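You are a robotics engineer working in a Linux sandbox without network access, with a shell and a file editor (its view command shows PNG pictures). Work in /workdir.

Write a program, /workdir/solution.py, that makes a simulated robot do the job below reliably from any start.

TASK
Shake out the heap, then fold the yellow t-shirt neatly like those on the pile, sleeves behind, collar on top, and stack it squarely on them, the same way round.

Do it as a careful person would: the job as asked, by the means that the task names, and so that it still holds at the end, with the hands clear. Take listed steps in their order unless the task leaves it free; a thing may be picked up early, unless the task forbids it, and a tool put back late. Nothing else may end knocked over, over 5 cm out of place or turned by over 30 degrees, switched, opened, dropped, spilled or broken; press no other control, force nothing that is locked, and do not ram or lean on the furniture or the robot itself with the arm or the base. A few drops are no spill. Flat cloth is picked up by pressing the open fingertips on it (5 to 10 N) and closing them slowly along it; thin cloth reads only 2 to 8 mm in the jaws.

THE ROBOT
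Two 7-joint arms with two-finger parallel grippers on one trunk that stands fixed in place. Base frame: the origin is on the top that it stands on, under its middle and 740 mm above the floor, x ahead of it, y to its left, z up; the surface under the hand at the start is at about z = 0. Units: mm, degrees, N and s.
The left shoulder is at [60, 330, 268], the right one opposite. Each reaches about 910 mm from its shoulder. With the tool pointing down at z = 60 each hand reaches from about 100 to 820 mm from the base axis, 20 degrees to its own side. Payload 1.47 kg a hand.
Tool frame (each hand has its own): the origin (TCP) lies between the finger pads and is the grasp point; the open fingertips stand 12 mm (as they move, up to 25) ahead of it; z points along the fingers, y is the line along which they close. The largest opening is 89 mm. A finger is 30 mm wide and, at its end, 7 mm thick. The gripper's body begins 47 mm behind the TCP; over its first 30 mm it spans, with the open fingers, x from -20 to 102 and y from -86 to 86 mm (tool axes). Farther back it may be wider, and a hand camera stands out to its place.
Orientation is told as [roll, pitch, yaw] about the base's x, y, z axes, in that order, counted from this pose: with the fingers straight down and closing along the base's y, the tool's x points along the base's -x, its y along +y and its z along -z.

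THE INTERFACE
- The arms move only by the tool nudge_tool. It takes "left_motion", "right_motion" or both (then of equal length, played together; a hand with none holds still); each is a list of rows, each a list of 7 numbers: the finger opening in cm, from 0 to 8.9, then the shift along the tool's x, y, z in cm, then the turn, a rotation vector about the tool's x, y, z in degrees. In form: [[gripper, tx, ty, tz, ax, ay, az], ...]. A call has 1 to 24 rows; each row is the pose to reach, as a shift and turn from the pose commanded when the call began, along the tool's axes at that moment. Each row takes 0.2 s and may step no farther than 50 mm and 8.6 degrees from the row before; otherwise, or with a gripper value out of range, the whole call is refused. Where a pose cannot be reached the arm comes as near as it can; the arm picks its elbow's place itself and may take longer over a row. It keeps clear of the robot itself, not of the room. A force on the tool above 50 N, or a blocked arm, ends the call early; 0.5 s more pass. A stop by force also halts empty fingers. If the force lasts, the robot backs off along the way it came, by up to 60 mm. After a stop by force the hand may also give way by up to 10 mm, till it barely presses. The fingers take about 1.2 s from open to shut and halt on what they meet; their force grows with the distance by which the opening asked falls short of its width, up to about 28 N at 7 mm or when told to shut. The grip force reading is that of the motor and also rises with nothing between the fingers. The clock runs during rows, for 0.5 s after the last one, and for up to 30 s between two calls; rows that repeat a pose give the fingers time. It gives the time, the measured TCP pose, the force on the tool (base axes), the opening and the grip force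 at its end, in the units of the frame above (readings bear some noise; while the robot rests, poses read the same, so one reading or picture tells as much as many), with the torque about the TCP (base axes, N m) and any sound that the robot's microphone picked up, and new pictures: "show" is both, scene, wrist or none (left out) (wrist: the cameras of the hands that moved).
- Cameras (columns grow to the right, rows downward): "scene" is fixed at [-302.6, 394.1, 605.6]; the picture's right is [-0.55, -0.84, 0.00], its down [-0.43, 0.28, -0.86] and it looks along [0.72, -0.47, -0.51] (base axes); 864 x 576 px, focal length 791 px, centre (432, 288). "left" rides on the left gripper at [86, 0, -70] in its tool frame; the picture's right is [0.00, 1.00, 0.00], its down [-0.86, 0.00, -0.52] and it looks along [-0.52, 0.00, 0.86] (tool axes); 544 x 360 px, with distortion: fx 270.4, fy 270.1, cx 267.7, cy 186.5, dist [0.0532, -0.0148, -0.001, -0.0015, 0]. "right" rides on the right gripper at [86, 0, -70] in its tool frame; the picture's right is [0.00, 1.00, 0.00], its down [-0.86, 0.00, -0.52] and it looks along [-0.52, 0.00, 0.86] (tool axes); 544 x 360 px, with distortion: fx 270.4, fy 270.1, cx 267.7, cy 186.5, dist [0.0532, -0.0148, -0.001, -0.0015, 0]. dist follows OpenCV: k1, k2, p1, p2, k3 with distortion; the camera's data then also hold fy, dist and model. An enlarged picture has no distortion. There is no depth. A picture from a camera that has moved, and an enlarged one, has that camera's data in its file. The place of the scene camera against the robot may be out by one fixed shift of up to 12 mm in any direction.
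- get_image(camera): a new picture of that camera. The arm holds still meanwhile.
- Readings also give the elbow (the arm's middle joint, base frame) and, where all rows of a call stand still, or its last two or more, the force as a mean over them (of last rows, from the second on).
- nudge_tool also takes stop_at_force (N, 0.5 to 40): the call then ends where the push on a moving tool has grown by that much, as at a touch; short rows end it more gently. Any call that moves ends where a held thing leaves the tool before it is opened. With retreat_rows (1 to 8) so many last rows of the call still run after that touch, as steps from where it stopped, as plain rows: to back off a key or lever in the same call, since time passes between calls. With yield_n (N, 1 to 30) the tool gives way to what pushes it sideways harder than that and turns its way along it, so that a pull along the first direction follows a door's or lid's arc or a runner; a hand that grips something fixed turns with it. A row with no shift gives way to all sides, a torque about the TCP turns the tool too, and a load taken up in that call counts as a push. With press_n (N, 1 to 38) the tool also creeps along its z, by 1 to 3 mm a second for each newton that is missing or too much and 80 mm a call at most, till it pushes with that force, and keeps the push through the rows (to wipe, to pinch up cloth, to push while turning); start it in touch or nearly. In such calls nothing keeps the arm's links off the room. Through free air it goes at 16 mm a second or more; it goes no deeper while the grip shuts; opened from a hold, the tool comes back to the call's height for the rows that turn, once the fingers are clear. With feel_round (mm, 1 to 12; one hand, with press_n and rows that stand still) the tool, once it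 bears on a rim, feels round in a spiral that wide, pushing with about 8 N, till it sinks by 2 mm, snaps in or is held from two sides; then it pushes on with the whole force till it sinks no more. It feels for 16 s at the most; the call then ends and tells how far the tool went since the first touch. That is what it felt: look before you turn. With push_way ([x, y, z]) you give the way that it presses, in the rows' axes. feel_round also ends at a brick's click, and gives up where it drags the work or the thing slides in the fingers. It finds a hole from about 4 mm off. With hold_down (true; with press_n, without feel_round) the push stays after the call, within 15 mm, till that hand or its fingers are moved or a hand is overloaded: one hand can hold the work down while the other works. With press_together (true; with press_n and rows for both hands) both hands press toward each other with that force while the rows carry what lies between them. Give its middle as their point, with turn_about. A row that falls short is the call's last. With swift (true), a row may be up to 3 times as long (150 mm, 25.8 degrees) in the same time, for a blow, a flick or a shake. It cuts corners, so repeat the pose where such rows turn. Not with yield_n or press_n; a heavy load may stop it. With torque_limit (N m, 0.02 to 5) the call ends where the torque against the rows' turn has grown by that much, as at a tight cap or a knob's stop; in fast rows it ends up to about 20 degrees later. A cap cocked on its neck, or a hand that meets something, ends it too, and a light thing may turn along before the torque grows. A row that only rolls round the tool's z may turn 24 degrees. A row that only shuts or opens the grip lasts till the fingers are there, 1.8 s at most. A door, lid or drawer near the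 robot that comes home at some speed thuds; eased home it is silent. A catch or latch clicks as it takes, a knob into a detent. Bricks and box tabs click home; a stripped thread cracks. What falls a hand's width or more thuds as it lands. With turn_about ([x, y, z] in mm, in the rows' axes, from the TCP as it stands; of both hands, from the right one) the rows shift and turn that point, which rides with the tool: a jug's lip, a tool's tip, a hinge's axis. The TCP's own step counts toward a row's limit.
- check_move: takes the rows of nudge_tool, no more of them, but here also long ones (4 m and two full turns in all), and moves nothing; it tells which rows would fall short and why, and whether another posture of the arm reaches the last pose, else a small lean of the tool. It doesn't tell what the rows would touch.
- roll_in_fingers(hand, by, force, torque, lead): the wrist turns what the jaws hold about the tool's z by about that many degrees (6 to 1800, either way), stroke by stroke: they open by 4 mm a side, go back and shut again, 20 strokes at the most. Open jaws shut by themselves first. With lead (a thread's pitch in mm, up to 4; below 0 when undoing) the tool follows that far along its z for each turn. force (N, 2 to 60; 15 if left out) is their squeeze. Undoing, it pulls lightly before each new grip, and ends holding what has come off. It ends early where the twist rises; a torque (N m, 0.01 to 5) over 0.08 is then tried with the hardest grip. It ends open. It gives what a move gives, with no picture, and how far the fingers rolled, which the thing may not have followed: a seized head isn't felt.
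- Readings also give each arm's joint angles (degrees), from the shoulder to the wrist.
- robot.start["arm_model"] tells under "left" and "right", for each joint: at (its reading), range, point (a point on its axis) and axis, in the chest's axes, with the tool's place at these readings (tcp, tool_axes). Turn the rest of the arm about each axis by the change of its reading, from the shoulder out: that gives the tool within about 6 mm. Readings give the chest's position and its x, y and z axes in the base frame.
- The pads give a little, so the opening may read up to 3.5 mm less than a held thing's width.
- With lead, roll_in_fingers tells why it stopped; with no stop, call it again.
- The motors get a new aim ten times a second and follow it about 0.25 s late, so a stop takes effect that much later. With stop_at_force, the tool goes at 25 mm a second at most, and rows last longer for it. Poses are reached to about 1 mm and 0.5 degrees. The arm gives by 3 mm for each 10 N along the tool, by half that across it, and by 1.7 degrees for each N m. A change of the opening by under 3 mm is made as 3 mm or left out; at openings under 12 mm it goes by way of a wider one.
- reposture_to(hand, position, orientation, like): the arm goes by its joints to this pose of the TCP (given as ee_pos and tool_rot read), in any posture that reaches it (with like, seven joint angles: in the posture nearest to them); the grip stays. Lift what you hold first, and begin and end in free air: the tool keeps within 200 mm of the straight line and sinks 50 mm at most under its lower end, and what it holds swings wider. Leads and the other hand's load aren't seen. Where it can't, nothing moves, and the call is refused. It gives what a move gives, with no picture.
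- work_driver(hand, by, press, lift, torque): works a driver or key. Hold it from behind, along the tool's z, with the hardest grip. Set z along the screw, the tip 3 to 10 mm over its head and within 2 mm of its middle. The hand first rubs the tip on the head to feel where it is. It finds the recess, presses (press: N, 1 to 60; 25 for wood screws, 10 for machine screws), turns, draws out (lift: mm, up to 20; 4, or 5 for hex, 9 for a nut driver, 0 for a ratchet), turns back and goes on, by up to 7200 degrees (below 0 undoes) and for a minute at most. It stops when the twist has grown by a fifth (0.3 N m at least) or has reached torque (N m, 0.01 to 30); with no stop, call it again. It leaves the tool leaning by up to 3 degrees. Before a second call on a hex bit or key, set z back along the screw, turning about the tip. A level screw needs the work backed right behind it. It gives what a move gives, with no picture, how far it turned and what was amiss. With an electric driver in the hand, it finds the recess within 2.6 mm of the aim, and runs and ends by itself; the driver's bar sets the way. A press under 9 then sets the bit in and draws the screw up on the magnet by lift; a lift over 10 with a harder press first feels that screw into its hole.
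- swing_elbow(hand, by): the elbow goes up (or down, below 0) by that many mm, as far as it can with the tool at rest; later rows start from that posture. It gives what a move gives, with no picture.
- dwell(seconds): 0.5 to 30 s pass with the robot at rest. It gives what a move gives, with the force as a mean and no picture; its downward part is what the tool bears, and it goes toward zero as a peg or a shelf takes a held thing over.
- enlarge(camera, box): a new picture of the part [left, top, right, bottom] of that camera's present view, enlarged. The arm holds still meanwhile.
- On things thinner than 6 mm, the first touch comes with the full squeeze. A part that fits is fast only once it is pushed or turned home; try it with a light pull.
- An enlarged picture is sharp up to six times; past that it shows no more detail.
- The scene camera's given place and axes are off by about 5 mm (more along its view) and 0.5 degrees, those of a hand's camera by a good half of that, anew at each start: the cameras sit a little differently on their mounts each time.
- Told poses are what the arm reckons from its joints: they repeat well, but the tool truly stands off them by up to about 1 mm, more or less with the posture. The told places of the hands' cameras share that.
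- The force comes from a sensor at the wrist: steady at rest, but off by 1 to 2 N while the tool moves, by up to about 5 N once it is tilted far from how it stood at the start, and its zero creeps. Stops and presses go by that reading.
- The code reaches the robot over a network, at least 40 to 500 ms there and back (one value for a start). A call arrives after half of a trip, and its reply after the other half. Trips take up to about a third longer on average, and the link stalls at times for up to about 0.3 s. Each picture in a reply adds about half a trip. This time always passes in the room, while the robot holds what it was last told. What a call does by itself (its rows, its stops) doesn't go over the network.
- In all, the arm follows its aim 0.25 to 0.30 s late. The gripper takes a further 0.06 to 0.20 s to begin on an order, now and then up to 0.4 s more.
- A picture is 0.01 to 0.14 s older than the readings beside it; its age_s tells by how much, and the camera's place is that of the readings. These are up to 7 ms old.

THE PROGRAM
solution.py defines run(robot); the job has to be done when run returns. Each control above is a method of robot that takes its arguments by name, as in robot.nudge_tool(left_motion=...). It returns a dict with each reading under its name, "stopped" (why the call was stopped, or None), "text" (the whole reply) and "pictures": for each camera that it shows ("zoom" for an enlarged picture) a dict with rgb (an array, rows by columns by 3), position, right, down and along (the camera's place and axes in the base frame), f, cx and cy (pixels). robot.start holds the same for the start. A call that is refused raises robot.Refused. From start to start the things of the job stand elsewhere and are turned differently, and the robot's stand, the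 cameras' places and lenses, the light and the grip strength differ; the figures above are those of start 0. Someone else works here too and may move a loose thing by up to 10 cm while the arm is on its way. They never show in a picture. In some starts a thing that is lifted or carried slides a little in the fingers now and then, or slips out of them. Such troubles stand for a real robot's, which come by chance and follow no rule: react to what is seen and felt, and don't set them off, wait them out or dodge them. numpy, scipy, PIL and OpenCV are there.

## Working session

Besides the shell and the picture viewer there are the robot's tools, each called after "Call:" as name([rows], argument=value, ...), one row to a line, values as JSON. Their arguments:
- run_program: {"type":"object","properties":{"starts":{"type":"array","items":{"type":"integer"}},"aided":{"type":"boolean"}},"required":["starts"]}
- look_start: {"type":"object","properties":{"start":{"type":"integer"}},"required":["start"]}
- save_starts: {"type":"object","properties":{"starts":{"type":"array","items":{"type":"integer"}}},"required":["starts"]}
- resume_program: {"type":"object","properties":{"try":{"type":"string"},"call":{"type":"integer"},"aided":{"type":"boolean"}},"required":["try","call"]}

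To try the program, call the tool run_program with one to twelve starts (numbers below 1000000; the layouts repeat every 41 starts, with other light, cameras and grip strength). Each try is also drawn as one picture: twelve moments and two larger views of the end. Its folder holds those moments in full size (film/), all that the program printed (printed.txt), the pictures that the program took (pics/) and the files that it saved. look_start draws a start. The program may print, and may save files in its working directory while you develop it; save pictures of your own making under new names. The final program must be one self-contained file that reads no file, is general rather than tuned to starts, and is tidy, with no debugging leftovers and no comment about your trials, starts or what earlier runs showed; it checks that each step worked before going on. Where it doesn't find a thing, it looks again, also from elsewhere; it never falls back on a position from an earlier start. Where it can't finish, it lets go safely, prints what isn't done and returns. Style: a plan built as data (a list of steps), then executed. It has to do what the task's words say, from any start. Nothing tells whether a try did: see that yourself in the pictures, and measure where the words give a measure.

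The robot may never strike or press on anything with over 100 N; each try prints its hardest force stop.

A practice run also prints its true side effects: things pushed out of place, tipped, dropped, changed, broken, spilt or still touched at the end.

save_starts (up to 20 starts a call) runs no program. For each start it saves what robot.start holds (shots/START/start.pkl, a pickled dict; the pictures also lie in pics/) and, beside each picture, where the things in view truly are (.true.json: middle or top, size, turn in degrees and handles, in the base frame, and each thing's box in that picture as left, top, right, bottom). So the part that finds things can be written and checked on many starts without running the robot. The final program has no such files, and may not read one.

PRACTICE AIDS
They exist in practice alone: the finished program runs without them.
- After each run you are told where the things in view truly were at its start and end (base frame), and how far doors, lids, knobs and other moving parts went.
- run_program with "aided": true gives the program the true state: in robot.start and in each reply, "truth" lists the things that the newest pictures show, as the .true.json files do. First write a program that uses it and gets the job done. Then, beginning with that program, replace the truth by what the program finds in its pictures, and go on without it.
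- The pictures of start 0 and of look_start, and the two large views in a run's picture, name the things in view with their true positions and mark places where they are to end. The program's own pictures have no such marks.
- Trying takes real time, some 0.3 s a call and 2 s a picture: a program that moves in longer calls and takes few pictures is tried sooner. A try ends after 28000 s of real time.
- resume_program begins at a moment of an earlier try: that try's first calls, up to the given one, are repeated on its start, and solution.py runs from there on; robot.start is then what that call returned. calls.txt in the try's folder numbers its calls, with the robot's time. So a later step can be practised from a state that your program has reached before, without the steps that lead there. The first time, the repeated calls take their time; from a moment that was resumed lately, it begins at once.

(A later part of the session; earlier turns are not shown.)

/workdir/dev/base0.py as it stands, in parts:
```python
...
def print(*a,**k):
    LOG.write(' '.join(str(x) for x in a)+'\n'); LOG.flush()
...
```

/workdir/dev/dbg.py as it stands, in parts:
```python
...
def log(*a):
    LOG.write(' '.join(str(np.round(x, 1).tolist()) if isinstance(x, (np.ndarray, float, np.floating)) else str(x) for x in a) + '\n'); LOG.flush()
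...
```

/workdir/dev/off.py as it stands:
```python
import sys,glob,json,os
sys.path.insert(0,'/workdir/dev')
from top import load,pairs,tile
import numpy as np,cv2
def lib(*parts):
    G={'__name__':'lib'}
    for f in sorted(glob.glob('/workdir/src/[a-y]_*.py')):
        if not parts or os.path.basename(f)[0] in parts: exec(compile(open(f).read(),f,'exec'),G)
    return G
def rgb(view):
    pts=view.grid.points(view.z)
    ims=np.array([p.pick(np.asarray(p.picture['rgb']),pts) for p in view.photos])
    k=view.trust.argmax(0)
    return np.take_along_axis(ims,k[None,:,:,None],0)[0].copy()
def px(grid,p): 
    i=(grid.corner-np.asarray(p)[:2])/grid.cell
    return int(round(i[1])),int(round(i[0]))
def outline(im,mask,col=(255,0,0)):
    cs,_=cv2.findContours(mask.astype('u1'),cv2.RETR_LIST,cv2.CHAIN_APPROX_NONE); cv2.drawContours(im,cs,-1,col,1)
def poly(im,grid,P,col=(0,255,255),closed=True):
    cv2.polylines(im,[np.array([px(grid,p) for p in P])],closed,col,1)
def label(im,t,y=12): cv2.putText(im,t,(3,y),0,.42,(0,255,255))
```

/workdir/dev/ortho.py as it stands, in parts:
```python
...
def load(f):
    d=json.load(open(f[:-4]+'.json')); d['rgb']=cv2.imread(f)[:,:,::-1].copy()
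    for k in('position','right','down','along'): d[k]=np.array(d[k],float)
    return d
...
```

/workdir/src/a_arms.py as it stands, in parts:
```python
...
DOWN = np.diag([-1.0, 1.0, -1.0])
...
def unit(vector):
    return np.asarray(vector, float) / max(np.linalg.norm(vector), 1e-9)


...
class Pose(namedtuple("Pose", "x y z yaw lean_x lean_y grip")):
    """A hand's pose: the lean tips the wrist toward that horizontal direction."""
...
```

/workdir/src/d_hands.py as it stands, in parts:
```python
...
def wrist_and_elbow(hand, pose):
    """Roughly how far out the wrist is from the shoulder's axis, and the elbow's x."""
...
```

Call:
run_program(starts=[1,2,5,7,4,18,0,3,8,6,9,11], aided=true)

```text
start 1: the program ran to its end; ended at 105 s after 51 calls; force stops 1, the hardest at 54 N; side effects: none; picture: runs/010_start1/film.png
truly, at the start (base frame, mm): yellow t-shirt middle [209.0, 48.0, 32.0], its own corners (two of the hem, then the upper outer ends) [[213.0, -31.0, 1.0], [204.0, 41.0, 1.0], [307.0, 97.0, 1.0], [132.0, -7.0, 1.0]], the middle of its top edge [231.0, 132.0, 5.0], 21% lying open; folded yellow t-shirt middle [318.0, 484.0, 31.0], turned -64.0 degrees; folded yellow t-shirt middle [325.0, 489.0, 10.0], turned -66.0 degrees
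truly, at the end (base frame, mm): yellow t-shirt middle [326.0, -2.0, 8.0], its own corners (two of the hem, then the upper outer ends) [[100.0, -23.0, 16.0], [101.0, 22.0, 17.0], [444.0, 54.0, 12.0], [416.0, -49.0, 21.0]], the middle of its top edge [525.0, -3.0, 2.0], 50% lying open; folded yellow t-shirt middle [318.0, 484.0, 31.0], turned -64.0 degrees
setback the left hand did not reach its place

start 2: the program ran to its end; ended at 18 s after 9 calls; force stops 0; side effects: child tee is still touched; picture: runs/010_start2/film.png
truly, at the start (base frame, mm): yellow t-shirt middle [209.0, 48.0, 32.0], its own corners (two of the hem, then the upper outer ends) [[213.0, -31.0, 1.0], [204.0, 41.0, 1.0], [307.0, 98.0, 1.0], [132.0, -7.0, 1.0]], the middle of its top edge [231.0, 132.0, 5.0], 21% lying open; folded yellow t-shirt middle [351.0, 521.0, 31.0], turned -123.0 degrees; folded yellow t-shirt middle [359.0, 523.0, 10.0], turned -126.0 degrees
truly, at the end (base frame, mm): yellow t-shirt middle [305.0, -22.0, 270.0], its own corners (two of the hem, then the upper outer ends) [[341.0, -170.0, 120.0], [293.0, 111.0, 92.0], [278.0, 152.0, 349.0], [315.0, -145.0, 387.0]], the middle of its top edge [282.0, -29.0, 225.0], 19% lying open
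setback the left hand did not reach its place

start 5: the program ran to its end; ended at 16 s after 9 calls; force stops 0; side effects: child tee is still touched; picture: runs/010_start5/film.png
truly, at the start (base frame, mm): yellow t-shirt middle [209.0, 48.0, 32.0], its own corners (two of the hem, then the upper outer ends) [[213.0, -31.0, 1.0], [204.0, 41.0, 1.0], [307.0, 97.0, 1.0], [132.0, -7.0, 1.0]], the middle of its top edge [231.0, 132.0, 5.0], 21% lying open
truly, at the end (base frame, mm): yellow t-shirt middle [308.0, -21.0, 272.0], its own corners (two of the hem, then the upper outer ends) [[319.0, -173.0, 118.0], [275.0, 112.0, 97.0], [266.0, 144.0, 348.0], [321.0, -143.0, 392.0]], the middle of its top edge [285.0, -24.0, 230.0], 19% lying open
setback the left hand did not reach its place

start 7: the program ran to its end; ended at 17 s after 9 calls; force stops 0; side effects: child tee is still touched; picture: runs/010_start7/film.png
truly, at the start (base frame, mm): yellow t-shirt middle [209.0, 48.0, 32.0], its own corners (two of the hem, then the upper outer ends) [[213.0, -31.0, 1.0], [204.0, 41.0, 1.0], [307.0, 98.0, 1.0], [132.0, -7.0, 1.0]], the middle of its top edge [231.0, 132.0, 5.0], 21% lying open; folded yellow t-shirt middle [279.0, 479.0, 31.0], turned -108.0 degrees
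truly, at the end (base frame, mm): yellow t-shirt middle [312.0, -17.0, 275.0], its own corners (two of the hem, then the upper outer ends) [[308.0, -170.0, 125.0], [271.0, 97.0, 112.0], [287.0, 145.0, 348.0], [328.0, -134.0, 388.0]], the middle of its top edge [293.0, -9.0, 228.0], 17% lying open
setback the left hand did not reach its place

start 4: the program ran to its end; ended at 23 s after 9 calls; force stops 0; side effects: child tee is still touched; picture: runs/010_start4/film.png
truly, at the start (base frame, mm): yellow t-shirt middle [223.0, 8.0, 32.0], its own corners (two of the hem, then the upper outer ends) [[227.0, -71.0, 1.0], [218.0, 1.0, 1.0], [321.0, 57.0, 1.0], [146.0, -47.0, 1.0]], the middle of its top edge [245.0, 92.0, 5.0], 20% lying open
truly, at the end (base frame, mm): yellow t-shirt middle [311.0, -20.0, 271.0], its own corners (two of the hem, then the upper outer ends) [[318.0, -179.0, 127.0], [300.0, 109.0, 98.0], [272.0, 141.0, 356.0], [325.0, -135.0, 388.0]], the middle of its top edge [267.0, -12.0, 233.0], 19% lying open
setback the left hand did not reach its place

start 18: the program ran to its end; ended at 16 s after 8 calls; force stops 0; side effects: child tee is still touched; picture: runs/010_start18/film.png
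truly, at the start (base frame, mm): yellow t-shirt middle [223.0, 8.0, 32.0], its own corners (two of the hem, then the upper outer ends) [[227.0, -71.0, 1.0], [218.0, 1.0, 1.0], [321.0, 57.0, 1.0], [146.0, -47.0, 1.0]], the middle of its top edge [245.0, 92.0, 5.0], 20% lying open
truly, at the end (base frame, mm): yellow t-shirt middle [223.0, 8.0, 31.0], its own corners (two of the hem, then the upper outer ends) [[226.0, -71.0, 1.0], [218.0, 1.0, 1.0], [321.0, 55.0, 1.0], [150.0, -47.0, 3.0]], the middle of its top edge [246.0, 92.0, 5.0], 19% lying open
setback the left hand holds nothing

start 0: the program ran to its end; ended at 106 s after 50 calls; force stops 2, the hardest at 70 N; side effects: none; picture: runs/010_start0/film.png
truly, at the start (base frame, mm): yellow t-shirt middle [227.0, 42.0, 32.0], its own corners (two of the hem, then the upper outer ends) [[223.0, 121.0, 1.0], [232.0, 49.0, 1.0], [129.0, -7.0, 1.0], [304.0, 97.0, 1.0]], the middle of its top edge [205.0, -42.0, 5.0], 20% lying open; folded yellow t-shirt middle [305.0, 506.0, 31.0], turned -88.0 degrees; folded yellow t-shirt middle [315.0, 511.0, 10.0], turned -91.0 degrees
truly, at the end (base frame, mm): yellow t-shirt middle [296.0, -7.0, 8.0], its own corners (two of the hem, then the upper outer ends) [[520.0, 29.0, 14.0], [506.0, -36.0, 15.0], [180.0, -71.0, 20.0], [179.0, 102.0, 4.0]], the middle of its top edge [93.0, -15.0, 2.0], 58% lying open
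setback stopped in row 7 (right hand): the force on the tool passed its limit at 70 N (the readings are from after the stop) (hand on the other arm); the commanded pose is now the measured one

start 3: the program ran to its end; ended at 17 s after 9 calls; force stops 0; side effects: child tee is still touched; picture: runs/010_start3/film.png
truly, at the start (base frame, mm): yellow t-shirt middle [227.0, 42.0, 32.0], its own corners (two of the hem, then the upper outer ends) [[223.0, 121.0, 1.0], [232.0, 49.0, 1.0], [129.0, -7.0, 1.0], [304.0, 97.0, 1.0]], the middle of its top edge [205.0, -42.0, 5.0], 20% lying open; folded yellow t-shirt middle [350.0, 562.0, 31.0], turned -105.0 degrees; folded yellow t-shirt middle [359.0, 562.0, 10.0], turned -107.0 degrees
truly, at the end (base frame, mm): yellow t-shirt middle [302.0, 3.0, 276.0], its own corners (two of the hem, then the upper outer ends) [[294.0, 145.0, 104.0], [280.0, -120.0, 130.0], [314.0, -153.0, 391.0], [303.0, 132.0, 313.0]], the middle of its top edge [317.0, -15.0, 232.0], 17% lying open
setback the left hand did not reach its place

start 8: the program ran to its end; ended at 15 s after 8 calls; force stops 0; side effects: child tee is still touched; picture: runs/010_start8/film.png
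truly, at the start (base frame, mm): yellow t-shirt middle [241.0, 2.0, 32.0], its own corners (two of the hem, then the upper outer ends) [[237.0, 81.0, 1.0], [246.0, 9.0, 1.0], [143.0, -47.0, 1.0], [318.0, 57.0, 1.0]], the middle of its top edge [219.0, -82.0, 5.0], 21% lying open
truly, at the end (base frame, mm): yellow t-shirt middle [240.0, 2.0, 30.0], its own corners (two of the hem, then the upper outer ends) [[237.0, 81.0, 1.0], [245.0, 9.0, 1.0], [148.0, -50.0, 7.0], [319.0, 56.0, 1.0]], the middle of its top edge [219.0, -82.0, 5.0], 19% lying open
setback the left hand holds nothing

start 6: the program ran to its end; ended at 20 s after 9 calls; force stops 1, the hardest at 50 N; side effects: child tee is still touched; picture: runs/010_start6/film.png
truly, at the start (base frame, mm): yellow t-shirt middle [227.0, 42.0, 32.0], its own corners (two of the hem, then the upper outer ends) [[223.0, 121.0, 1.0], [232.0, 49.0, 1.0], [129.0, -7.0, 1.0], [304.0, 97.0, 1.0]], the middle of its top edge [205.0, -42.0, 5.0], 20% lying open; folded yellow t-shirt middle [288.0, 511.0, 31.0], turned -63.0 degrees; folded yellow t-shirt middle [295.0, 516.0, 10.0], turned -66.0 degrees
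truly, at the end (base frame, mm): yellow t-shirt middle [233.0, 49.0, 48.0], its own corners (two of the hem, then the upper outer ends) [[223.0, 122.0, 2.0], [221.0, 46.0, 2.0], [149.0, -23.0, 102.0], [304.0, 107.0, 37.0]], the middle of its top edge [235.0, -15.0, 8.0], 20% lying open; folded yellow t-shirt middle [288.0, 511.0, 31.0], turned -63.0 degrees; folded yellow t-shirt middle [295.0, 516.0, 10.0], turned -66.0 degrees
setback stopped in row 4 (right hand): the force on the tool passed its limit at 50 N (the readings are from after the stop) (hand on the other arm); the commanded pose is now the measured one

start 9: the program ran to its end; ended at 20 s after 9 calls; force stops 0; side effects: child tee is still touched; picture: runs/010_start9/film.png
truly, at the start (base frame, mm): yellow t-shirt middle [241.0, 2.0, 32.0], its own corners (two of the hem, then the upper outer ends) [[237.0, 81.0, 1.0], [246.0, 9.0, 1.0], [143.0, -47.0, 1.0], [318.0, 57.0, 1.0]], the middle of its top edge [219.0, -82.0, 5.0], 21% lying open
truly, at the end (base frame, mm): yellow t-shirt middle [304.0, 4.0, 272.0], its own corners (two of the hem, then the upper outer ends) [[311.0, 145.0, 102.0], [278.0, -121.0, 125.0], [318.0, -149.0, 391.0], [293.0, 107.0, 301.0]], the middle of its top edge [313.0, -14.0, 227.0], 17% lying open
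setback the left hand did not reach its place

start 11: the program ran to its end; ended at 18 s after 9 calls; force stops 0; side effects: child tee is still touched; picture: runs/010_start11/film.png
truly, at the start (base frame, mm): yellow t-shirt middle [241.0, -48.0, 32.0], its own corners (two of the hem, then the upper outer ends) [[237.0, 31.0, 1.0], [246.0, -41.0, 1.0], [143.0, -97.0, 1.0], [318.0, 7.0, 1.0]], the middle of its top edge [219.0, -132.0, 5.0], 21% lying open
truly, at the end (base frame, mm): yellow t-shirt middle [330.0, -128.0, 166.0], its own corners (two of the hem, then the upper outer ends) [[370.0, -39.0, 2.0], [266.0, -134.0, 109.0], [318.0, -148.0, 390.0], [331.0, -205.0, 1.0]], the middle of its top edge [254.0, -84.0, 192.0], 14% lying open
setback the left hand did not reach its place
```

```bash
cd /workdir; for s in 2 18 6; do echo == $s; grep -v truth runs/010_start$s/log.txt | cut -c1-260 | tail -n +2; done; echo; grep -v truth runs/010_start1/log.txt | cut -c1-220 | tail -n +4
```

```text
== 2
#2 [8s t=4.9] nudge {'show': 'wrist', 'swift': True}  | l [331, 111, 438] [0, 26, 0] F[0.1, 0.1, -0.4] w88.9 e100 | r [330, -110, 440] [0, 26, 0] F[0.1, 0.1, -0.1] w88.9 e94
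LOOK
#3 check left hand would fall short: row 4, 5, 6, 7 (row 4: joint 2, 7 at its end (1 is at the shoulder); short by 13.0 mm and 45.0 degrees; another posture of the arm reaches the last pose)
#4 check every row is in reach
#5 [16s t=8.8] nudge {'swift': True}  | l [297, 102, 118] [-1, 2, 32] F[7.7, 3.8, 8.2] w43.1 e61 | r [129, -14, 106] [1, -1, -148] F[-7.8, -3.3, -8.2] w43.6 e-79
#6 [23s t=10.1] nudge   | l [298, 104, 38] [-1, 2, 32] F[12.8, 6.5, 18.0] w43.6 e92 | r [129, -13, 28] [1, -1, -148] F[-12.5, -6.6, -11.7] w44.0 e-6
#7 [80s t=13.4] nudge {'press_n': 7}  | l [298, 107, 45] [0, 2, 32] F[15.0, 9.7, 9.1] w2.9 e89 | r [130, -6, 28] [0, 1, -148] F[-15.9, -7.3, 2.7] w6.4 e-6
#8 [143s t=17.1] nudge   | l [290, 133, 409] [-3, -3, 86] F[-0.3, 0.0, -0.5] w2.4 e-0 | r [316, -148, 412] [-1, 0, -94] F[0.3, 0.5, -0.2] w5.9 e-34
SETBACK the left hand did not reach its place
== 18
#2 [7s t=5.1] nudge {'show': 'wrist', 'swift': True}  | l [330, 110, 440] [0, 26, 0] F[0.0, 0.2, -0.2] w88.7 e98 | r [329, -109, 440] [0, 26, 0] F[-0.1, -0.3, 0.7] w88.7 e101
LOOK
#3 check left hand would fall short: row 4, 5, 6, 7 (row 4: joint 2, 7 at its end (1 is at the shoulder); short by 13.0 mm and 46.0 degrees; another posture of the arm reaches the last pose)
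#4 check every row is in reach
#5 [11s t=9.4] nudge {'swift': True}  | l [314, 58, 116] [-1, 3, 32] F[12.1, 7.0, 7.4] w44.1 e74 | r [147, -55, 104] [1, 0, -149] F[-12.7, -6.6, -7.4] w43.5 e9
#6 [15s t=10.8] nudge   | l [318, 62, 39] [-1, 1, 32] F[15.5, 11.0, 18.8] w44.1 e108 | r [146, -55, 27] [0, -2, -149] F[-14.0, -12.4, -1.3] w44.4 e56
#7 [68s t=14.9] nudge {'press_n': 7} STOP stopped in row 3 (left hand): the held thing left the tool; the commanded pose is now the measured one | l [315, 62, 45] [0, 2, 31] F[-0.2, 0.2, 0.2] w0.0 e104 | r [148, -50, 29] [0, 2, -149] F[-0.4, 0.2, 2.8] w6.1 e52
SETBACK the left hand holds nothing
== 6
#2 [7s t=4.7] nudge {'show': 'wrist', 'swift': True}  | l [329, 110, 438] [0, 26, 0] F[-0.1, -0.2, -0.1] w88.8 e104 | r [330, -110, 440] [0, 26, 0] F[1.1, -0.5, -0.5] w88.8 e95
LOOK
#3 check left hand would fall short: row 4, 5, 6, 7 (row 4: joint 2, 7 at its end (1 is at the shoulder); short by 13.0 mm and 47.0 degrees; another posture of the arm reaches the last pose)
#4 check every row is in reach
#5 [14s t=9.2] nudge {'swift': True}  | l [303, 98, 117] [-1, 3, 31] F[11.3, 7.2, 7.8] w43.7 e81 | r [134, -13, 104] [1, 0, -149] F[-10.9, -7.2, -8.0] w44.1 e-40
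#6 [21s t=10.8] nudge   | l [305, 102, 38] [0, 2, 32] F[16.4, 11.3, 14.9] w43.7 e97 | r [133, -13, 26] [0, -1, -149] F[-16.1, -12.0, -13.0] w44.1 e71
#7 [123s t=17.2] nudge {'press_n': 7}  | l [305, 103, 44] [0, 1, 31] F[18.4, 11.6, 8.3] w2.7 e96 | r [135, -9, 27] [0, 1, -149] F[-17.5, -11.0, -4.7] w4.8 e67
#8 [148s t=19.0] nudge  STOP stopped in row 4 (right hand): the force on the tool passed its limit at 50 N (the readings are from after the stop) (hand on the other arm); the commanded pose is now the measured one | l [306, 99, 131] [-1, 5, 35] F[1.8, 0.8, 0.4
SETBACK stopped in row 4 (right hand): the force on the tool passed its limit at 50 N (the readings are from after the stop) (hand on the other arm); the commanded pose is now the measured one

#3 check left hand would fall short: row 4, 5, 6, 7 (row 4: joint 2, 7 at its end (1 is at the shoulder); short by 13.0 mm and 46.0 degrees; another posture of the arm reaches the last pose)
#4 check every row is in reach
#5 [16s t=9.3] nudge {'swift': True}  | l [299, 95, 118] [-1, 3, 31] F[9.1, 2.4, 9.2] w44.0 e83 | r [130, -17, 105] [1, -1, -149] F[-9.4, -2.6, -8.7] w43.7 e-48
#6 [25s t=11.0] nudge   | l [300, 97, 40] [-1, 2, 31] F[15.9, 4.6, 17.5] w44.0 e97 | r [129, -16, 28] [1, -1, -149] F[-14.5, -4.4, -13.4] w43.7 e52
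#7 [136s t=15.1] nudge {'press_n': 7} STOP stopped in row 3 (right hand): the force on the tool passed its limit at 54 N (the readings are from after the stop) (hand on the other arm); the commanded pose is now the measu
#8 [211s t=18.4] nudge   | l [309, 148, 410] [0, 0, 87] F[0.2, 0.0, 0.4] w1.5 e22 | r [315, -149, 411] [-1, 0, -93] F[-0.2, 0.4, -0.4] w4.4 e-24
#9 [269s t=22.4] nudge {'stop_at_force': 2} STOP stopped in row 8 (left hand): the force on the tool changed by as much as was asked; the commanded pose now lies on the row's line, as far along as the tool got | l [309, 
#10 [299s t=24.5] nudge {'swift': True}  | l [310, 210, 411] [5, 0, 87] F[-0.1, -0.7, -0.3] w1.5 e15 | r [310, -210, 410] [-6, 0, -93] F[-0.2, 0.8, -0.1] w4.4 e-34
#11 [372s t=30.2] nudge   | l [480, 209, 32] [0, 0, 87] F[-0.1, -0.3, 0.2] w1.1 e164 | r [481, -210, 33] [0, 0, -93] F[-0.7, 0.5, 1.1] w4.1 e178
#12 [389s t=31.9] nudge   | l [479, 209, 32] [0, 0, 87] F[-0.1, 0.2, 0.3] w45.1 e164 | r [480, -210, 33] [0, 0, -93] F[-0.1, 0.0, 0.4] w45.1 e177
#13 [398s t=33.5] nudge   | l [480, 210, 118] [0, 0, 87] F[0.0, 0.2, 0.4] w45.1 e121 | r [480, -210, 118] [0, 0, -93] F[0.0, 0.1, 0.0] w45.1 e125
#14 [407s t=36.0] nudge {'show': 'wrist', 'swift': True}  | l [329, 110, 440] [0, 26, 0] F[0.2, 0.1, 0.2] w88.4 e99 | r [331, -109, 440] [0, 26, 0] F[0.0, 0.7, -0.5] w88.4 e96
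LOOK
hem [219.7, 123.2] [226.7, -175.0] [233.2, 101.5] [240.1, -152.7]
#15 check right hand would fall short: row 4, 5 (row 4: joint 2, 7 at its end (1 is at the shoulder); short by 8.0 mm and 35.0 degrees; another posture of the arm reaches the last pose)
#16 check left hand would fall short: row 4, 5 (row 4: joint 2, 7 at its end (1 is at the shoulder); short by 7.0 mm and 28.0 degrees; another posture of the arm reaches the last pose)
#17 check left hand would fall short: row 4, 5 (row 4: joint 2, 7 at its end (1 is at the shoulder); short by 7.0 mm and 28.0 degrees; another posture of the arm reaches the last pose);right hand would fall short: row 4,
#18 check every row is in reach
#19 [420s t=40.4] nudge {'swift': True}  | l [233, 104, 112] [0, 0, 91] F[0.1, 0.1, 0.2] w40.3 e23 | r [240, -152, 112] [-4, 0, -89] F[0.1, 0.0, 0.3] w39.6 e-59
#20 [424s t=42.0] nudge   | l [233, 101, 31] [0, 0, 91] F[0.1, 0.2, 0.2] w40.3 e71 | r [241, -153, 30] [0, 0, -88] F[0.2, 0.4, 0.4] w39.6 e17
#21 [439s t=44.1] nudge {'press_n': 7}  | l [254, 100, 27] [0, 0, 91] F[-1.8, -0.6, 7.1] w3.7 e81 | r [261, -151, 27] [0, 0, -88] F[-2.3, 0.3, 7.6] w3.3 e39
#22 [466s t=47.2] nudge   | l [310, 127, 464] [0, 0, 90] F[0.1, 0.0, -0.1] w3.7 e25 | r [310, -126, 465] [0, 0, -90] F[-0.4, 0.3, -0.1] w3.3 e-16
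#23 [480s t=49.3] nudge {'swift': True}  | l [310, 129, 465] [0, 0, 90] F[0.0, -0.4, 0.1] w3.7 e25 | r [310, -129, 465] [0, 0, -90] F[-0.1, 0.7, -0.2] w3.3 e-17
#24 [502s t=53.0] nudge   | l [407, 129, 316] [0, 0, 90] F[0.1, 0.0, 0.0] w3.7 e54 | r [407, -130, 316] [0, 0, -90] F[-0.1, 0.4, 0.0] w3.3 e29
#25 [528s t=56.7] nudge   | l [130, 130, 33] [0, 0, 90] F[0.4, -0.2, 0.3] w3.7 e28 | r [129, -129, 33] [0, 0, -90] F[0.3, 0.2, -0.1] w3.3 e-11
#26 [538s t=58.6] nudge   | l [130, 130, 34] [0, 0, 90] F[0.0, 0.1, 0.3] w45.1 e28 | r [129, -129, 33] [0, 0, -90] F[0.0, 0.0, 0.0] w45.1 e-11
#27 [547s t=60.1] nudge   | l [130, 130, 118] [0, 0, 90] F[0.2, 0.0, -0.3] w45.1 e-11 | r [129, -129, 119] [0, 0, -90] F[-0.2, 0.1, 0.0] w45.1 e-71
#28 [551s t=62.6] nudge {'show': 'wrist', 'swift': True}  | l [331, 108, 440] [0, 26, 0] F[0.0, 0.4, -0.4] w88.8 e106 | r [330, -108, 440] [0, 26, 0] F[-0.4, 0.6, -0.3] w88.8 e98
LOOK
frame [531.6, -5.9] 179.3 miss 2.3 7.6
SIDE 1 [464.5, -187.1] [132.8, -162.3]
#30 check every row is in reach
#31 [560s t=67.9] nudge {'swift': True}  | l [132, -149, 111] [0, 0, 179] F[0.1, 0.0, -0.3] w40.0 e61 | r [463, -175, 111] [0, 0, -1] F[-0.2, 0.3, 0.4] w40.3 e120
#32 [563s t=69.4] nudge   | l [133, -150, 31] [0, 0, 179] F[0.1, 0.2, 0.0] w40.0 e60 | r [464, -175, 31] [0, 0, -1] F[-0.1, 0.2, 0.1] w40.3 e159
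#33 [580s t=71.5] nudge {'press_n': 7}  | l [134, -132, 27] [0, 0, 179] F[0.4, -1.5, 5.3] w3.3 e61 | r [466, -155, 27] [0, 0, -1] F[-0.5, -1.7, 7.2] w3.7 e162
#34 [607s t=74.8] nudge   | l [134, -50, 38] [0, 0, 179] F[0.3, -0.2, 0.5] w3.3 e68 | r [465, -36, 37] [0, 0, -1] F[0.0, 0.0, 0.3] w3.7 e164
#35 [618s t=76.5] nudge   | l [134, -50, 38] [0, 0, 179] F[0.1, 0.2, -0.1] w35.9 e67 | r [464, -36, 37] [0, 0, -1] F[-0.1, 0.1, 0.1] w35.5 e164
#36 [629s t=79.1] nudge   | l [134, -15, 122] [0, 0, 179] F[0.0, 0.0, -0.2] w35.9 e72 | r [465, 0, 122] [0, 0, -1] F[-0.1, 0.1, -0.1] w35.5 e143
#37 [633s t=82.8] nudge {'show': 'wrist', 'swift': True}  | l [330, 111, 440] [0, 26, 0] F[0.1, -0.1, 0.0] w88.8 e235 | r [331, -112, 440] [0, 26, 0] F[-0.4, 0.3, -0.3] w88.8 e98
LOOK
SIDE -1 [468.7, 175.8] [136.5, 157.7]
#38 check right hand would fall short: row 4, 5, 6, 7, 8, 9, 10, 11 (row 4: joint 7 at its end (1 is at the shoulder); short by 20.0 mm and 56.0 degrees; another posture of the arm reaches the last pose)
#39 check right hand would fall short: row 4, 5, 6, 7, 8, 9, 10, 11 (row 4: joint 7 at its end (1 is at the shoulder); short by 20.0 mm and 56.0 degrees; another posture of the arm reaches the last pose)
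#40 check every row is in reach
#41 [645s t=87.1] nudge {'swift': True}  | l [467, 163, 112] [0, 0, -1] F[0.2, -0.1, 0.0] w40.0 e245 | r [134, 143, 111] [0, 0, 0] F[-0.2, -0.1, 0.1] w40.0 e79
#42 [649s t=88.6] nudge   | l [469, 163, 30] [0, 0, -1] F[0.1, -0.1, 0.0] w40.0 e264 | r [136, 146, 31] [0, 0, -1] F[-0.1, 0.0, 0.1] w40.0 e84
#43 [666s t=90.7] nudge {'press_n': 7}  | l [469, 141, 27] [0, 0, -1] F[-0.7, -0.5, 7.7] w3.3 e277 | r [137, 129, 27] [0, 0, -1] F[-0.1, 1.5, 4.2] w3.3 e84
#44 [692s t=94.0] nudge   | l [467, 27, 36] [0, 0, -1] F[0.0, 0.2, 0.5] w3.3 e328 | r [135, 49, 36] [0, 0, 0] F[0.1, 0.2, 1.0] w3.3 e77
#45 [705s t=95.7] nudge   | l [467, 28, 36] [0, 0, -1] F[0.0, 0.0, 0.4] w36.3 e327 | r [135, 49, 36] [0, 0, 0] F[0.0, 0.1, 0.4] w35.9 e77
#46 [721s t=98.2] nudge   | l [466, -7, 122] [0, 0, -1] F[0.3, 0.0, -0.1] w36.3 e322 | r [134, 15, 122] [0, 0, 0] F[-0.1, 0.3, 0.2] w35.9 e56
#47 [726s t=100.8] nudge {'show': 'wrist', 'swift': True}  | l [329, 110, 440] [0, 26, 0] F[0.0, -0.1, 0.0] w88.8 e257 | r [330, -110, 440] [0, 26, 0] F[-0.4, 0.7, -0.6] w88.8 e99
LOOK
HALF True [516.8, -77.7] [522.4, 66.2]
#48 check left hand would fall short: row 4, 5, 6, 7, 8 (row 4: joint 7 at its end (1 is at the shoulder); short by 16.0 mm and 68.0 degrees; another posture of the arm reaches the last pose);right hand would fall short:
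#49 check every row is in reach
#50 [734s t=104.6] nudge {'swift': True}  | l [521, 90, 112] [0, 5, 91] F[1.1, 42.2, -0.6] w39.6 e262 | r [510, -107, 116] [0, 6, -93] F[-1.1, -42.1, 1.1] w39.6 e147
SETBACK the left hand did not reach its place
```

```bash
cd /workdir; python3 dev/top.py 4 1.3 2,6 runs/010_start{1,0}; grep -v truth runs/010_start0/log.txt | cut -c1-200 | tail -n 9
```

```text
#44 [570s t=96.0] nudge   | l [165, -24, 35] [-40, 0, 2] F[-0.5, -0.6, 0.0] w2.9 e292 | r [497, -39, 36] [-40, 0, 3] F[-0.4, 0.6, -0.1] w2.9 e216
#45 [581s t=97.7] nudge   | l [165, -24, 36] [-40, 0, 3] F[0.0, -1.1, 1.4] w35.6 e291 | r [497, -40, 36] [-40, 0, 3] F[0.0, -0.4, 1.9] w35.6 e216
#46 [590s t=99.3] nudge   | l [164, -23, 120] [-40, 0, 3] F[-0.2, -0.5, 0.0] w35.6 e191 | r [497, -40, 121] [-40, 0, 3] F[0.0, 0.1, -0.1] w35.6 e198
#47 [598s t=102.5] nudge {'show': 'wrist', 'swift': True}  | l [329, 111, 440] [0, 26, 0] F[-0.1, -0.4, 0.0] w88.8 e250 | r [331, -110, 440] [0, 26, 0] F[0.1, 0.3, -0.6] w88.8 e97
LOOK
HALF True [102.2, 49.3] [115.1, -94.2]
#48 check every row is in reach
#49 [602s t=105.7] nudge {'swift': True} STOP stopped in row 7 (right hand): the force on the tool passed its limit at 70 N (the readings are from after the stop) (hand on the other arm); the commande
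SETBACK stopped in row 7 (right hand): the force on the tool passed its limit at 70 N (the readings are from after the stop) (hand on the other arm); the commanded pose is now the measured one
```

View /workdir/pics/a.jpg

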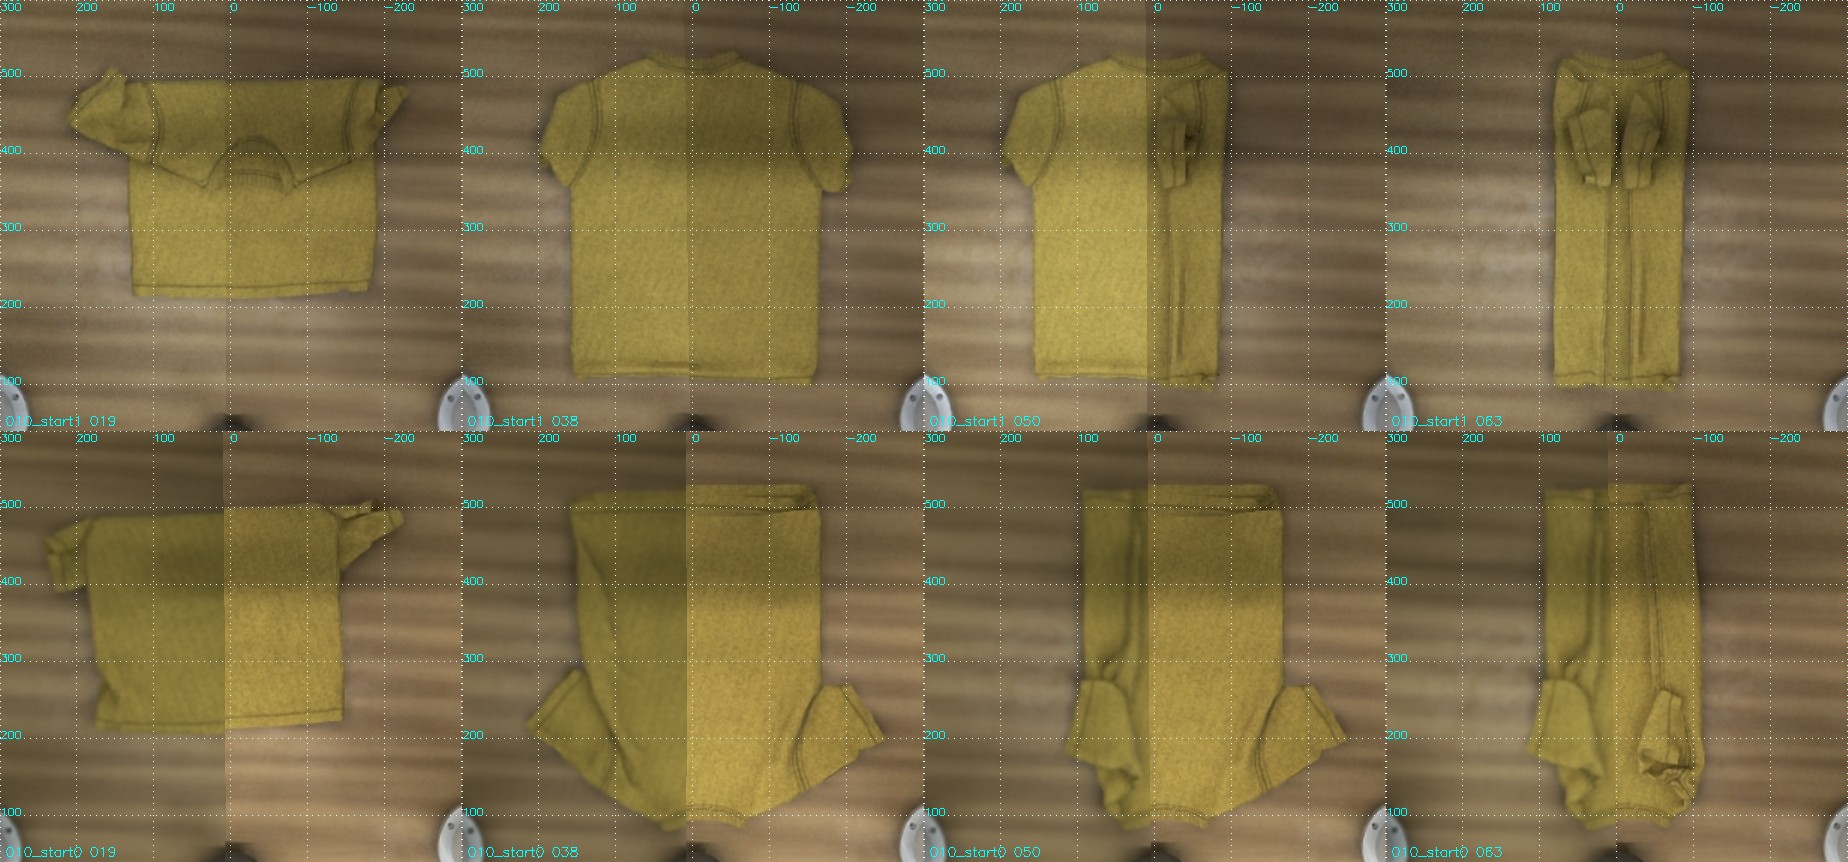

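View /workdir/runs/010_start1/film.png

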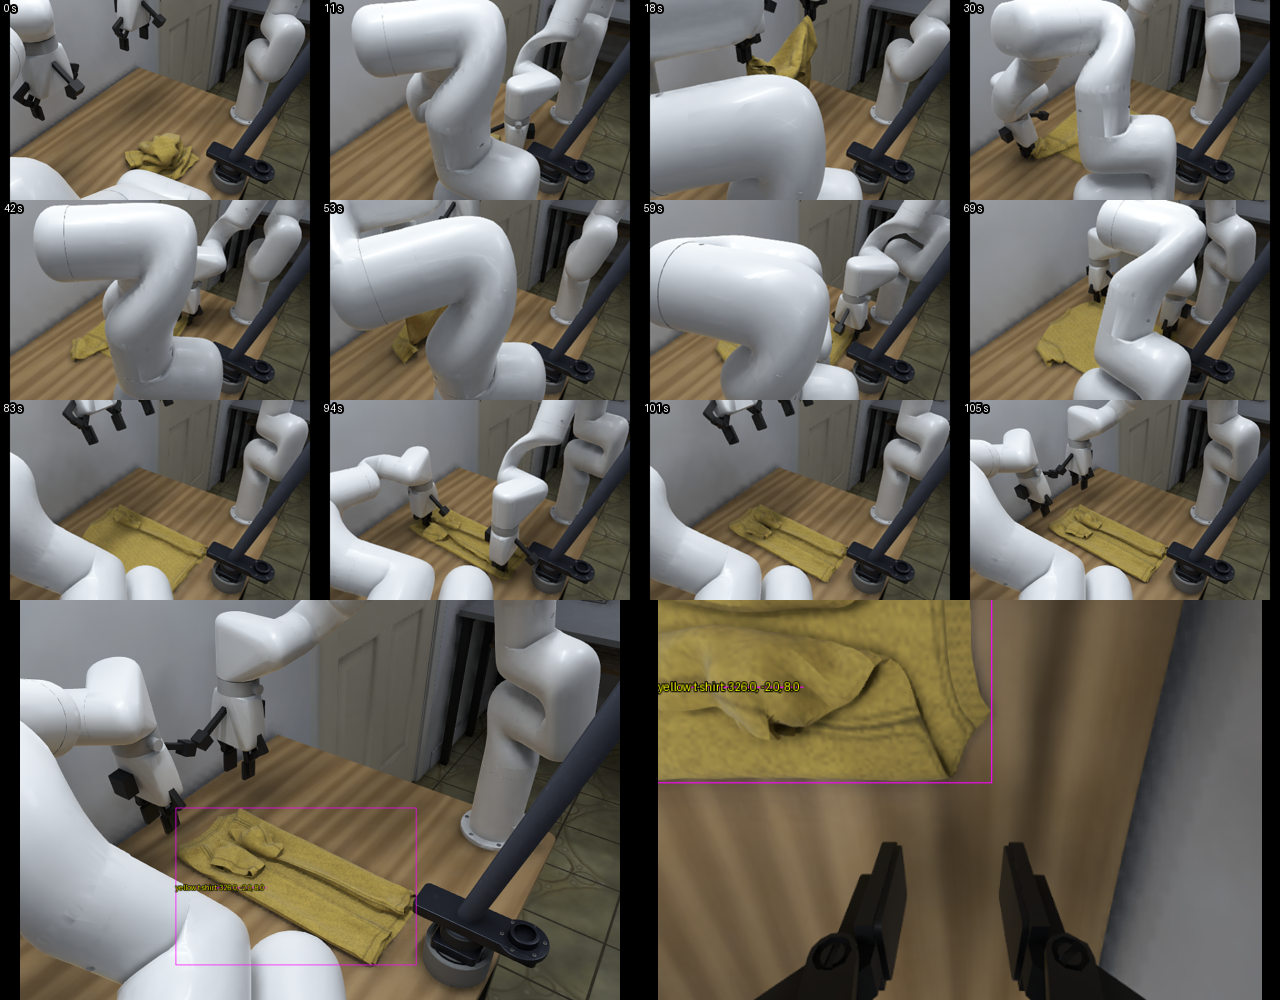

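```bash
cd /workdir; cat > dev/t2.py <<'E'
from off import *
import re
globals().update(lib())
for run in sys.argv[1:]:
  for l in open(run+'/log.txt'):
    for m in re.finditer(r'\| ([lr]) (\[.*?\]) (\[.*?\]) F.*? e(-?\d+)',l):
        h={'l':'left','r':'right'}[m[1]]; p=eval(m[2]); r=eval(m[3])
        ax=Rotation.from_euler('xyz',r,degrees=True).as_matrix()@DOWN
        lean=-unit(ax[:2,2])*np.degrees(np.arccos(-ax[2,2]))
        rad,ex=wrist_and_elbow(h,Pose(*p,0,*lean,0))
        if int(m[4])<10 or ex<10: print(run[-7:],l[:4],h[0],p,r,'model',round(rad),round(ex),'real',m[4])
E
python3 dev/t2.py runs/010_start{1,0,9} | head -50; python3 - <<'E'
import pickle
s=pickle.load(open('/workdir/shots/0/start.pkl','rb'))
for h in ('left','right'):
    m=s['arm_model'][h]; print(m if not isinstance(m,dict) else {k:v for k,v in m.items()})
E
```

```text
_start1 #5 [ r [130, -17, 105] [1, -1, -149] model 251 50 real -48
_start1 #8 [ l [309, 148, 410] [0, 0, 87] model 232 -16 real 22
_start1 #8 [ r [315, -149, 411] [-1, 0, -93] model 240 -11 real -24
_start1 #9 [ l [309, 215, 410] [5, 0, 87] model 220 -35 real 13
_start1 #9 [ r [312, -215, 410] [-6, 0, -93] model 227 -30 real -35
_start1 #10  l [310, 210, 411] [5, 0, 87] model 223 -31 real 15
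_start1 #10  r [310, -210, 410] [-6, 0, -93] model 227 -30 real -34
_start1 #19  l [233, 104, 112] [0, 0, 91] model 209 -1 real 23
_start1 #19  r [240, -152, 112] [-4, 0, -89] model 191 -32 real -59
_start1 #22  r [310, -126, 465] [0, 0, -90] model 247 15 real -16
_start1 #23  r [310, -129, 465] [0, 0, -90] model 245 13 real -17
_start1 #25  r [129, -129, 33] [0, 0, -90] model 137 21 real -11
_start1 #26  r [129, -129, 33] [0, 0, -90] model 137 21 real -11
_start1 #27  l [130, 130, 118] [0, 0, 90] model 136 -6 real -11
_start1 #27  r [129, -129, 119] [0, 0, -90] model 137 -5 real -71
_start0 #5 [ r [132, -14, 106] [1, -1, -148] model 255 50 real -57
_start0 #8 [ l [309, 146, 410] [0, -1, 87] model 236 -12 real 17
_start0 #8 [ r [314, -149, 410] [-1, 0, -93] model 240 -12 real -30
_start0 #9 [ l [309, 210, 409] [5, 0, 87] model 222 -33 real 5
_start0 #9 [ r [312, -211, 411] [-5, 0, -93] model 224 -32 real -39
_start0 #10  l [310, 206, 411] [5, 0, 87] model 225 -30 real 8
_start0 #10  r [310, -206, 410] [-5, 0, -93] model 224 -31 real -37
_start0 #19  l [225, 152, 112] [6, 0, 92] model 186 -36 real -13
_start0 #19  r [234, -118, 112] [0, 0, -88] model 198 -11 real -59
_start0 #22  l [310, 136, 464] [0, 0, 90] model 240 9 real 10
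_start0 #22  r [310, -136, 465] [0, 0, -90] model 240 10 real -23
_start0 #23  l [309, 137, 466] [0, 0, 90] model 239 9 real 10
_start0 #23  r [310, -137, 466] [0, 0, -90] model 240 9 real -23
_start0 #24  l [216, 136, 315] [14, 0, 90] model 219 -36 real -30
_start0 #24  r [216, -137, 316] [-14, 0, -90] model 219 -37 real -86
_start0 #31  r [157, 132, 112] [0, 0, -178] model 396 78 real -68
_start0 #32  r [157, 132, 32] [0, 0, -177] model 396 87 real -62
_start0 #33  r [159, 116, 27] [-1, 0, -177] model 376 87 real -62
_start0 #36  r [162, 9, 122] [-40, 0, -177] model 135 0 real -69
_start0 #49  l [153, 80, 172] [4, 3, 69] model 194 -3 real 136
_start0 #49  r [167, -110, 174] [-6, 7, -68] model 171 -41 real -73
_start9 #8 [ l [292, 135, 410] [-2, -2, 86] model 225 -14 real -38
_start9 #8 [ r [320, -148, 409] [-1, 0, -94] model 245 -8 real 30
{'at': [80.09, -42.76, -49.8, 132.43, -31.83, 80.06, -134.78], 'range': [[-175.0, 175.0], [-116.0, 118.0], [-175.0, 175.0], [-3.0, 181.0], [-175.0, 175.0], [-95.0, 178.0], [-175.0, 175.0]], 'point': [[60.0, 330.0, 0.0], [60.0, 330.0, 0.0], [25.8, 525.9, 215.2], [69.5, 508.3, 238.2], [344.3, 289.7, 244.2], [344.3, 289.7, 244.2], [398.0, 235.8, 147.2]], 'axis': [[0.0, 0.0, -1.0], [0.9851, 0.1721, 0.0], [0.1168, -0.6687, -0.7343], [0.5393, 0.6635, -0.5185], [-0.6944, 0.6988, 0.172], [0.7095, 0.7047, 0.0012], [-0.0013, -0.0003, 1.0]], 'slides': [False, False, False, False, False, False, False], 'tcp': [398.2, 235.9, -2.6], 'tool_axes': [[-1.0, -0.0004, -0.0013], [-0.0004, 1.0, 0.0003], [0.0013, 0.0003, -1.0]]}
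{'at': [29.96, -5.34, -0.36, 116.38, -0.04, 68.97, -150.37], 'range': [[-175.0, 175.0], [-116.0, 118.0], [-175.0, 175.0], [-3.0, 181.0], [-175.0, 175.0], [-95.0, 178.0], [-175.0, 175.0]], 'point': [[60.0, -330.0, 0.0], [60.0, -330.0, 0.0], [36.4, -343.6, 291.8], [81.8, -317.8, 296.7], [384.0, -146.2, 246.0], [384.0, -146.2, 246.0], [450.0, -108.6, 149.0]], 'axis': [[0.0, 0.0, 1.0], [-0.4993, 0.8664, 0.0], [-0.0807, -0.0465, 0.9957], [-0.4939, 0.8695, 0.0006], [0.8115, 0.4611, -0.359], [-0.4941, 0.8694, -0.0001], [-0.0001, -0.0002, -1.0]], 'slides': [False, False, False, False, False, False, False], 'tcp': [450.0, -108.7, -0.8], 'tool_axes': [[-1.0, 0.0003, 0.0001], [0.0003, 1.0, -0.0002], [-0.0001, -0.0002, -1.0]]}
```

```bash
cd /workdir; cat > dev/kin.py <<'E'
import pickle,re,numpy as np
from scipy.spatial.transform import Rotation as Rot
S=pickle.load(open('/workdir/shots/0/start.pkl','rb'))
R0=np.diag([-1.,1,-1])
def fk(h,q):
    m=S['arm_model'][h]; R=np.eye(3); t=np.array([0,0,268.1]); A=[];P=[]
    for i in range(7):
        a=np.array(m['axis'][i]); a=a/np.linalg.norm(a); p=np.array(m['point'][i]); A.append(R@a); P.append(R@p+t)
        Q=Rot.from_rotvec(a*np.radians(q[i]-m['at'][i])).as_matrix()
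        t=t+R@(p-Q@p); R=R@Q
    tcp=R@m['tcp']+t; T=R@np.array(m['tool_axes']).T
    J=np.array([np.r_[np.cross(a,tcp-p)/1000,a] for a,p in zip(A,P)]).T
    return tcp,T,J,P
def data(run):
    L=open(run+'/log.txt').read().split('\n'); out=[]
    for a,b in zip(L,L[1:]):
        if a.startswith('[') and b.strip().startswith('['):
            v=[eval(x) for x in re.findall(r'\[.*?\]',b)]
            out.append((a.split(']')[1].split('stop')[0].strip(),float(re.search(r't=([\d.]+)',a)[1]),v))
    return out
if __name__=='__main__':
    import sys
    for run in sys.argv[1:]:
        D=data(run)
        for k,h in enumerate(('left','right')):
            q=np.array(S['arm_model'][h]['at']); t0=0
            for tag,t,v in D:
                q1=np.array(v[k]); p1,T1,_,P1=fk(h,q1); p0,T0,_,_=fk(h,q)
                if np.abs(q1-q).max()>1:
                    rv=Rot.from_matrix(T1@T0.T).as_rotvec(); qq=q.copy()
                    for s in np.linspace(0,1,40)[1:]:
                        for it in range(2):
                            p,T,J,P=fk(h,qq); e=np.r_[(p0+(p1-p0)*s-p)/1000,Rot.from_matrix(Rot.from_rotvec(rv*s).as_matrix()@T0@T.T).as_rotvec()]
                            qq=qq+np.degrees(np.linalg.pinv(J)@e)
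                    print(h[0],f'{tag:8s} dt{t-t0:4.1f}',np.round(p1).astype(int),'real',np.round(q1).astype(int),'pinv',np.round(qq).astype(int),'elbow',np.round(P1[3]).astype(int),np.round(P[3]).astype(int))
                q=q1; t0=t
E
python3 dev/kin.py runs/008_start2 | cut -c1-170
```

```text
l look     dt 1.7 [330 110 441] real [  76   -4  -45   84   12  120 -144] pinv [ 103   -8  -67   85    9  119 -139] elbow [100 322 563] [112 341 561]
l          dt 2.0 [299 251 301] real [  57  -52  -25  141  -19   88 -108] pinv [  56  -52  -25  141  -19   88 -109] elbow [-32 511 486] [-34 509 487]
l over     dt 2.5 [307  98  28] real [ 64   1 -20 156   1  23 -78] pinv [ 69   1 -25 156   1  23 -78] elbow [101 289 560] [100 288 560]
l aside    dt 1.3 [305 169  65] real [ 57 -17 -27 164 -14  32 -77] pinv [ 55 -16 -24 164 -13  32 -78] elbow [ 59 376 562] [ 56 372 563]
l lift     dt 3.2 [259 189 400] real [ 48 -43  -7 124  -5  99 -47] pinv [ 49 -43  -7 124  -5  99 -47] elbow [-43 455 518] [-41 457 517]
l lay      dt 3.4 [459 193  34] real [ 43  13 -23 139  10  29 -78] pinv [ 46  14 -26 139  12  29 -79] elbow [158 267 542] [156 263 542]
l up       dt 1.3 [440 194 151] real [ 44  -8 -24 138  -4  48 -67] pinv [ 45  -8 -25 138  -4  49 -67] elbow [ 82 339 565] [ 82 339 565]
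l look     dt 3.1 [331 110 439] real [  61   -3  -31   84   13  120 -145] pinv [  60   -3  -30   84   13  120 -145] elbow [ 99 316 563] [ 98 316 563]
l over     dt 3.2 [232  87  29] real [ 59  -6  -4 164  -2  22 -79] pinv [ 59  -6  -4 164  -2  23 -79] elbow [ 76 312 565] [ 75 312 565]
l lift     dt 3.1 [301 135 497] real [ 52 -23  -9  93  -4 110 -92] pinv [ 54 -23 -10  93  -4 110 -91] elbow [ 27 387 558] [ 29 389 558]
l lay      dt 5.4 [137 137  32] real [ 61 -28  13 181  14  27 -75] pinv [ 63 -28   9 181  10  26 -72] elbow [  5 404 551] [ 12 408 551]
l up       dt 1.4 [200 137 150] real [ 50 -45   4 167   4  58 -84] pinv [ 49 -45   5 167   4  58 -85] elbow [-53 457 513] [-54 456 513]
l look     dt 2.3 [330 109 441] real [  56   -3  -26   84   13  120 -145] pinv [  57   -3  -26   84   13  120 -145] elbow [ 97 316 563] [ 97 316 563]
r look     dt 1.7 [ 330 -109  440] real [  26   -3    3   84   14  120 -146] pinv [  30   -3   -1   85   14  120 -146] elbow [  92 -311  563] [  93 -312  563]
r          dt 2.0 [ 299 -250  300] real [  16  -45    1  142    1   84 -133] pinv [  16  -45    2  142    2   84 -134] elbow [-104 -377  512] [-105 -374  512]
r over     dt 3.4 [134  -6  29] real [-12  -6  92 157  14  24 -52] pinv [  0   0  77 157   0  23 -43] elbow [  41 -272  560] [  61 -279  561]
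r press    dt 1.1 [135  -5  26] real [-17  -6  98 157  14  22 -52] pinv [-17  -6  97 157  15  22 -53] elbow [  41 -270  559] [  39 -269  559]
r lift     dt 3.2 [ 261 -193  396] real [ 11 -44  13 124   9 100 -69] pinv [ 11 -44  13 124   9 100 -69] elbow [-107 -351  514] [-107 -351  514]
r lay      dt 3.4 [ 460 -197   36] real [  2  12  16 139  -8  30 -66] pinv [  5  12  13 139  -7  30 -67] elbow [ 172 -312  543] [ 171 -309  544]
r up       dt 1.3 [ 440 -197  150] real [  1  -7  18 138   2  49 -73] pinv [  1  -7  18 138   2  49 -73] elbow [  75 -313  565] [  75 -313  565]
r look     dt 3.1 [ 332 -110  439] real [  15   -2   13   84   15  121 -147] pinv [  14   -2   14   84   15  121 -147] elbow [  96 -308  563] [  96 -308  563]
r over     dt 3.2 [ 236 -188   31] real [  15  -24   35  176   30   27 -115] pinv [  16  -23   34  176   30   27 -115] elbow [ -23 -321  554] [ -23 -323  554]
r press    dt 0.9 [ 237 -187   27] real [  15  -22   35  176   30   25 -115] pinv [  15  -22   35  176   31   25 -115] elbow [ -15 -319  556] [ -15 -319  556]
r lift     dt 3.1 [ 300 -134  496] real [   5  -26   21   94   10  110 -107] pinv [   5  -26   21   94   10  110 -107] elbow [ -24 -319  554] [ -24 -318  553]
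r shake    dt 1.8 [ 300 -136  499] real [   6  -25   21   93    9  111 -107] pinv [   5  -25   21   93    9  111 -107] elbow [ -21 -319  554] [ -22 -319  554]
r lay      dt 5.4 [ 136 -137   33] real [ 54 -29  25 181  24  28 -80] pinv [  31  -38   58  178   55   40 -100] elbow [ -16 -398  548] [-101 -376  514]
r up       dt 1.4 [ 200 -135  150] real [ 42 -45  13 166  11  58 -89] pinv [ 41 -45  14 166  11  58 -90] elbow [ -76 -436  511] [ -78 -435  510]
r look     dt 2.3 [ 328 -107  440] real [  44   -3  -14   84   14  120 -145] pinv [  45   -3  -15   84   13  120 -145] elbow [  95 -313  563] [  95 -313  563]
```

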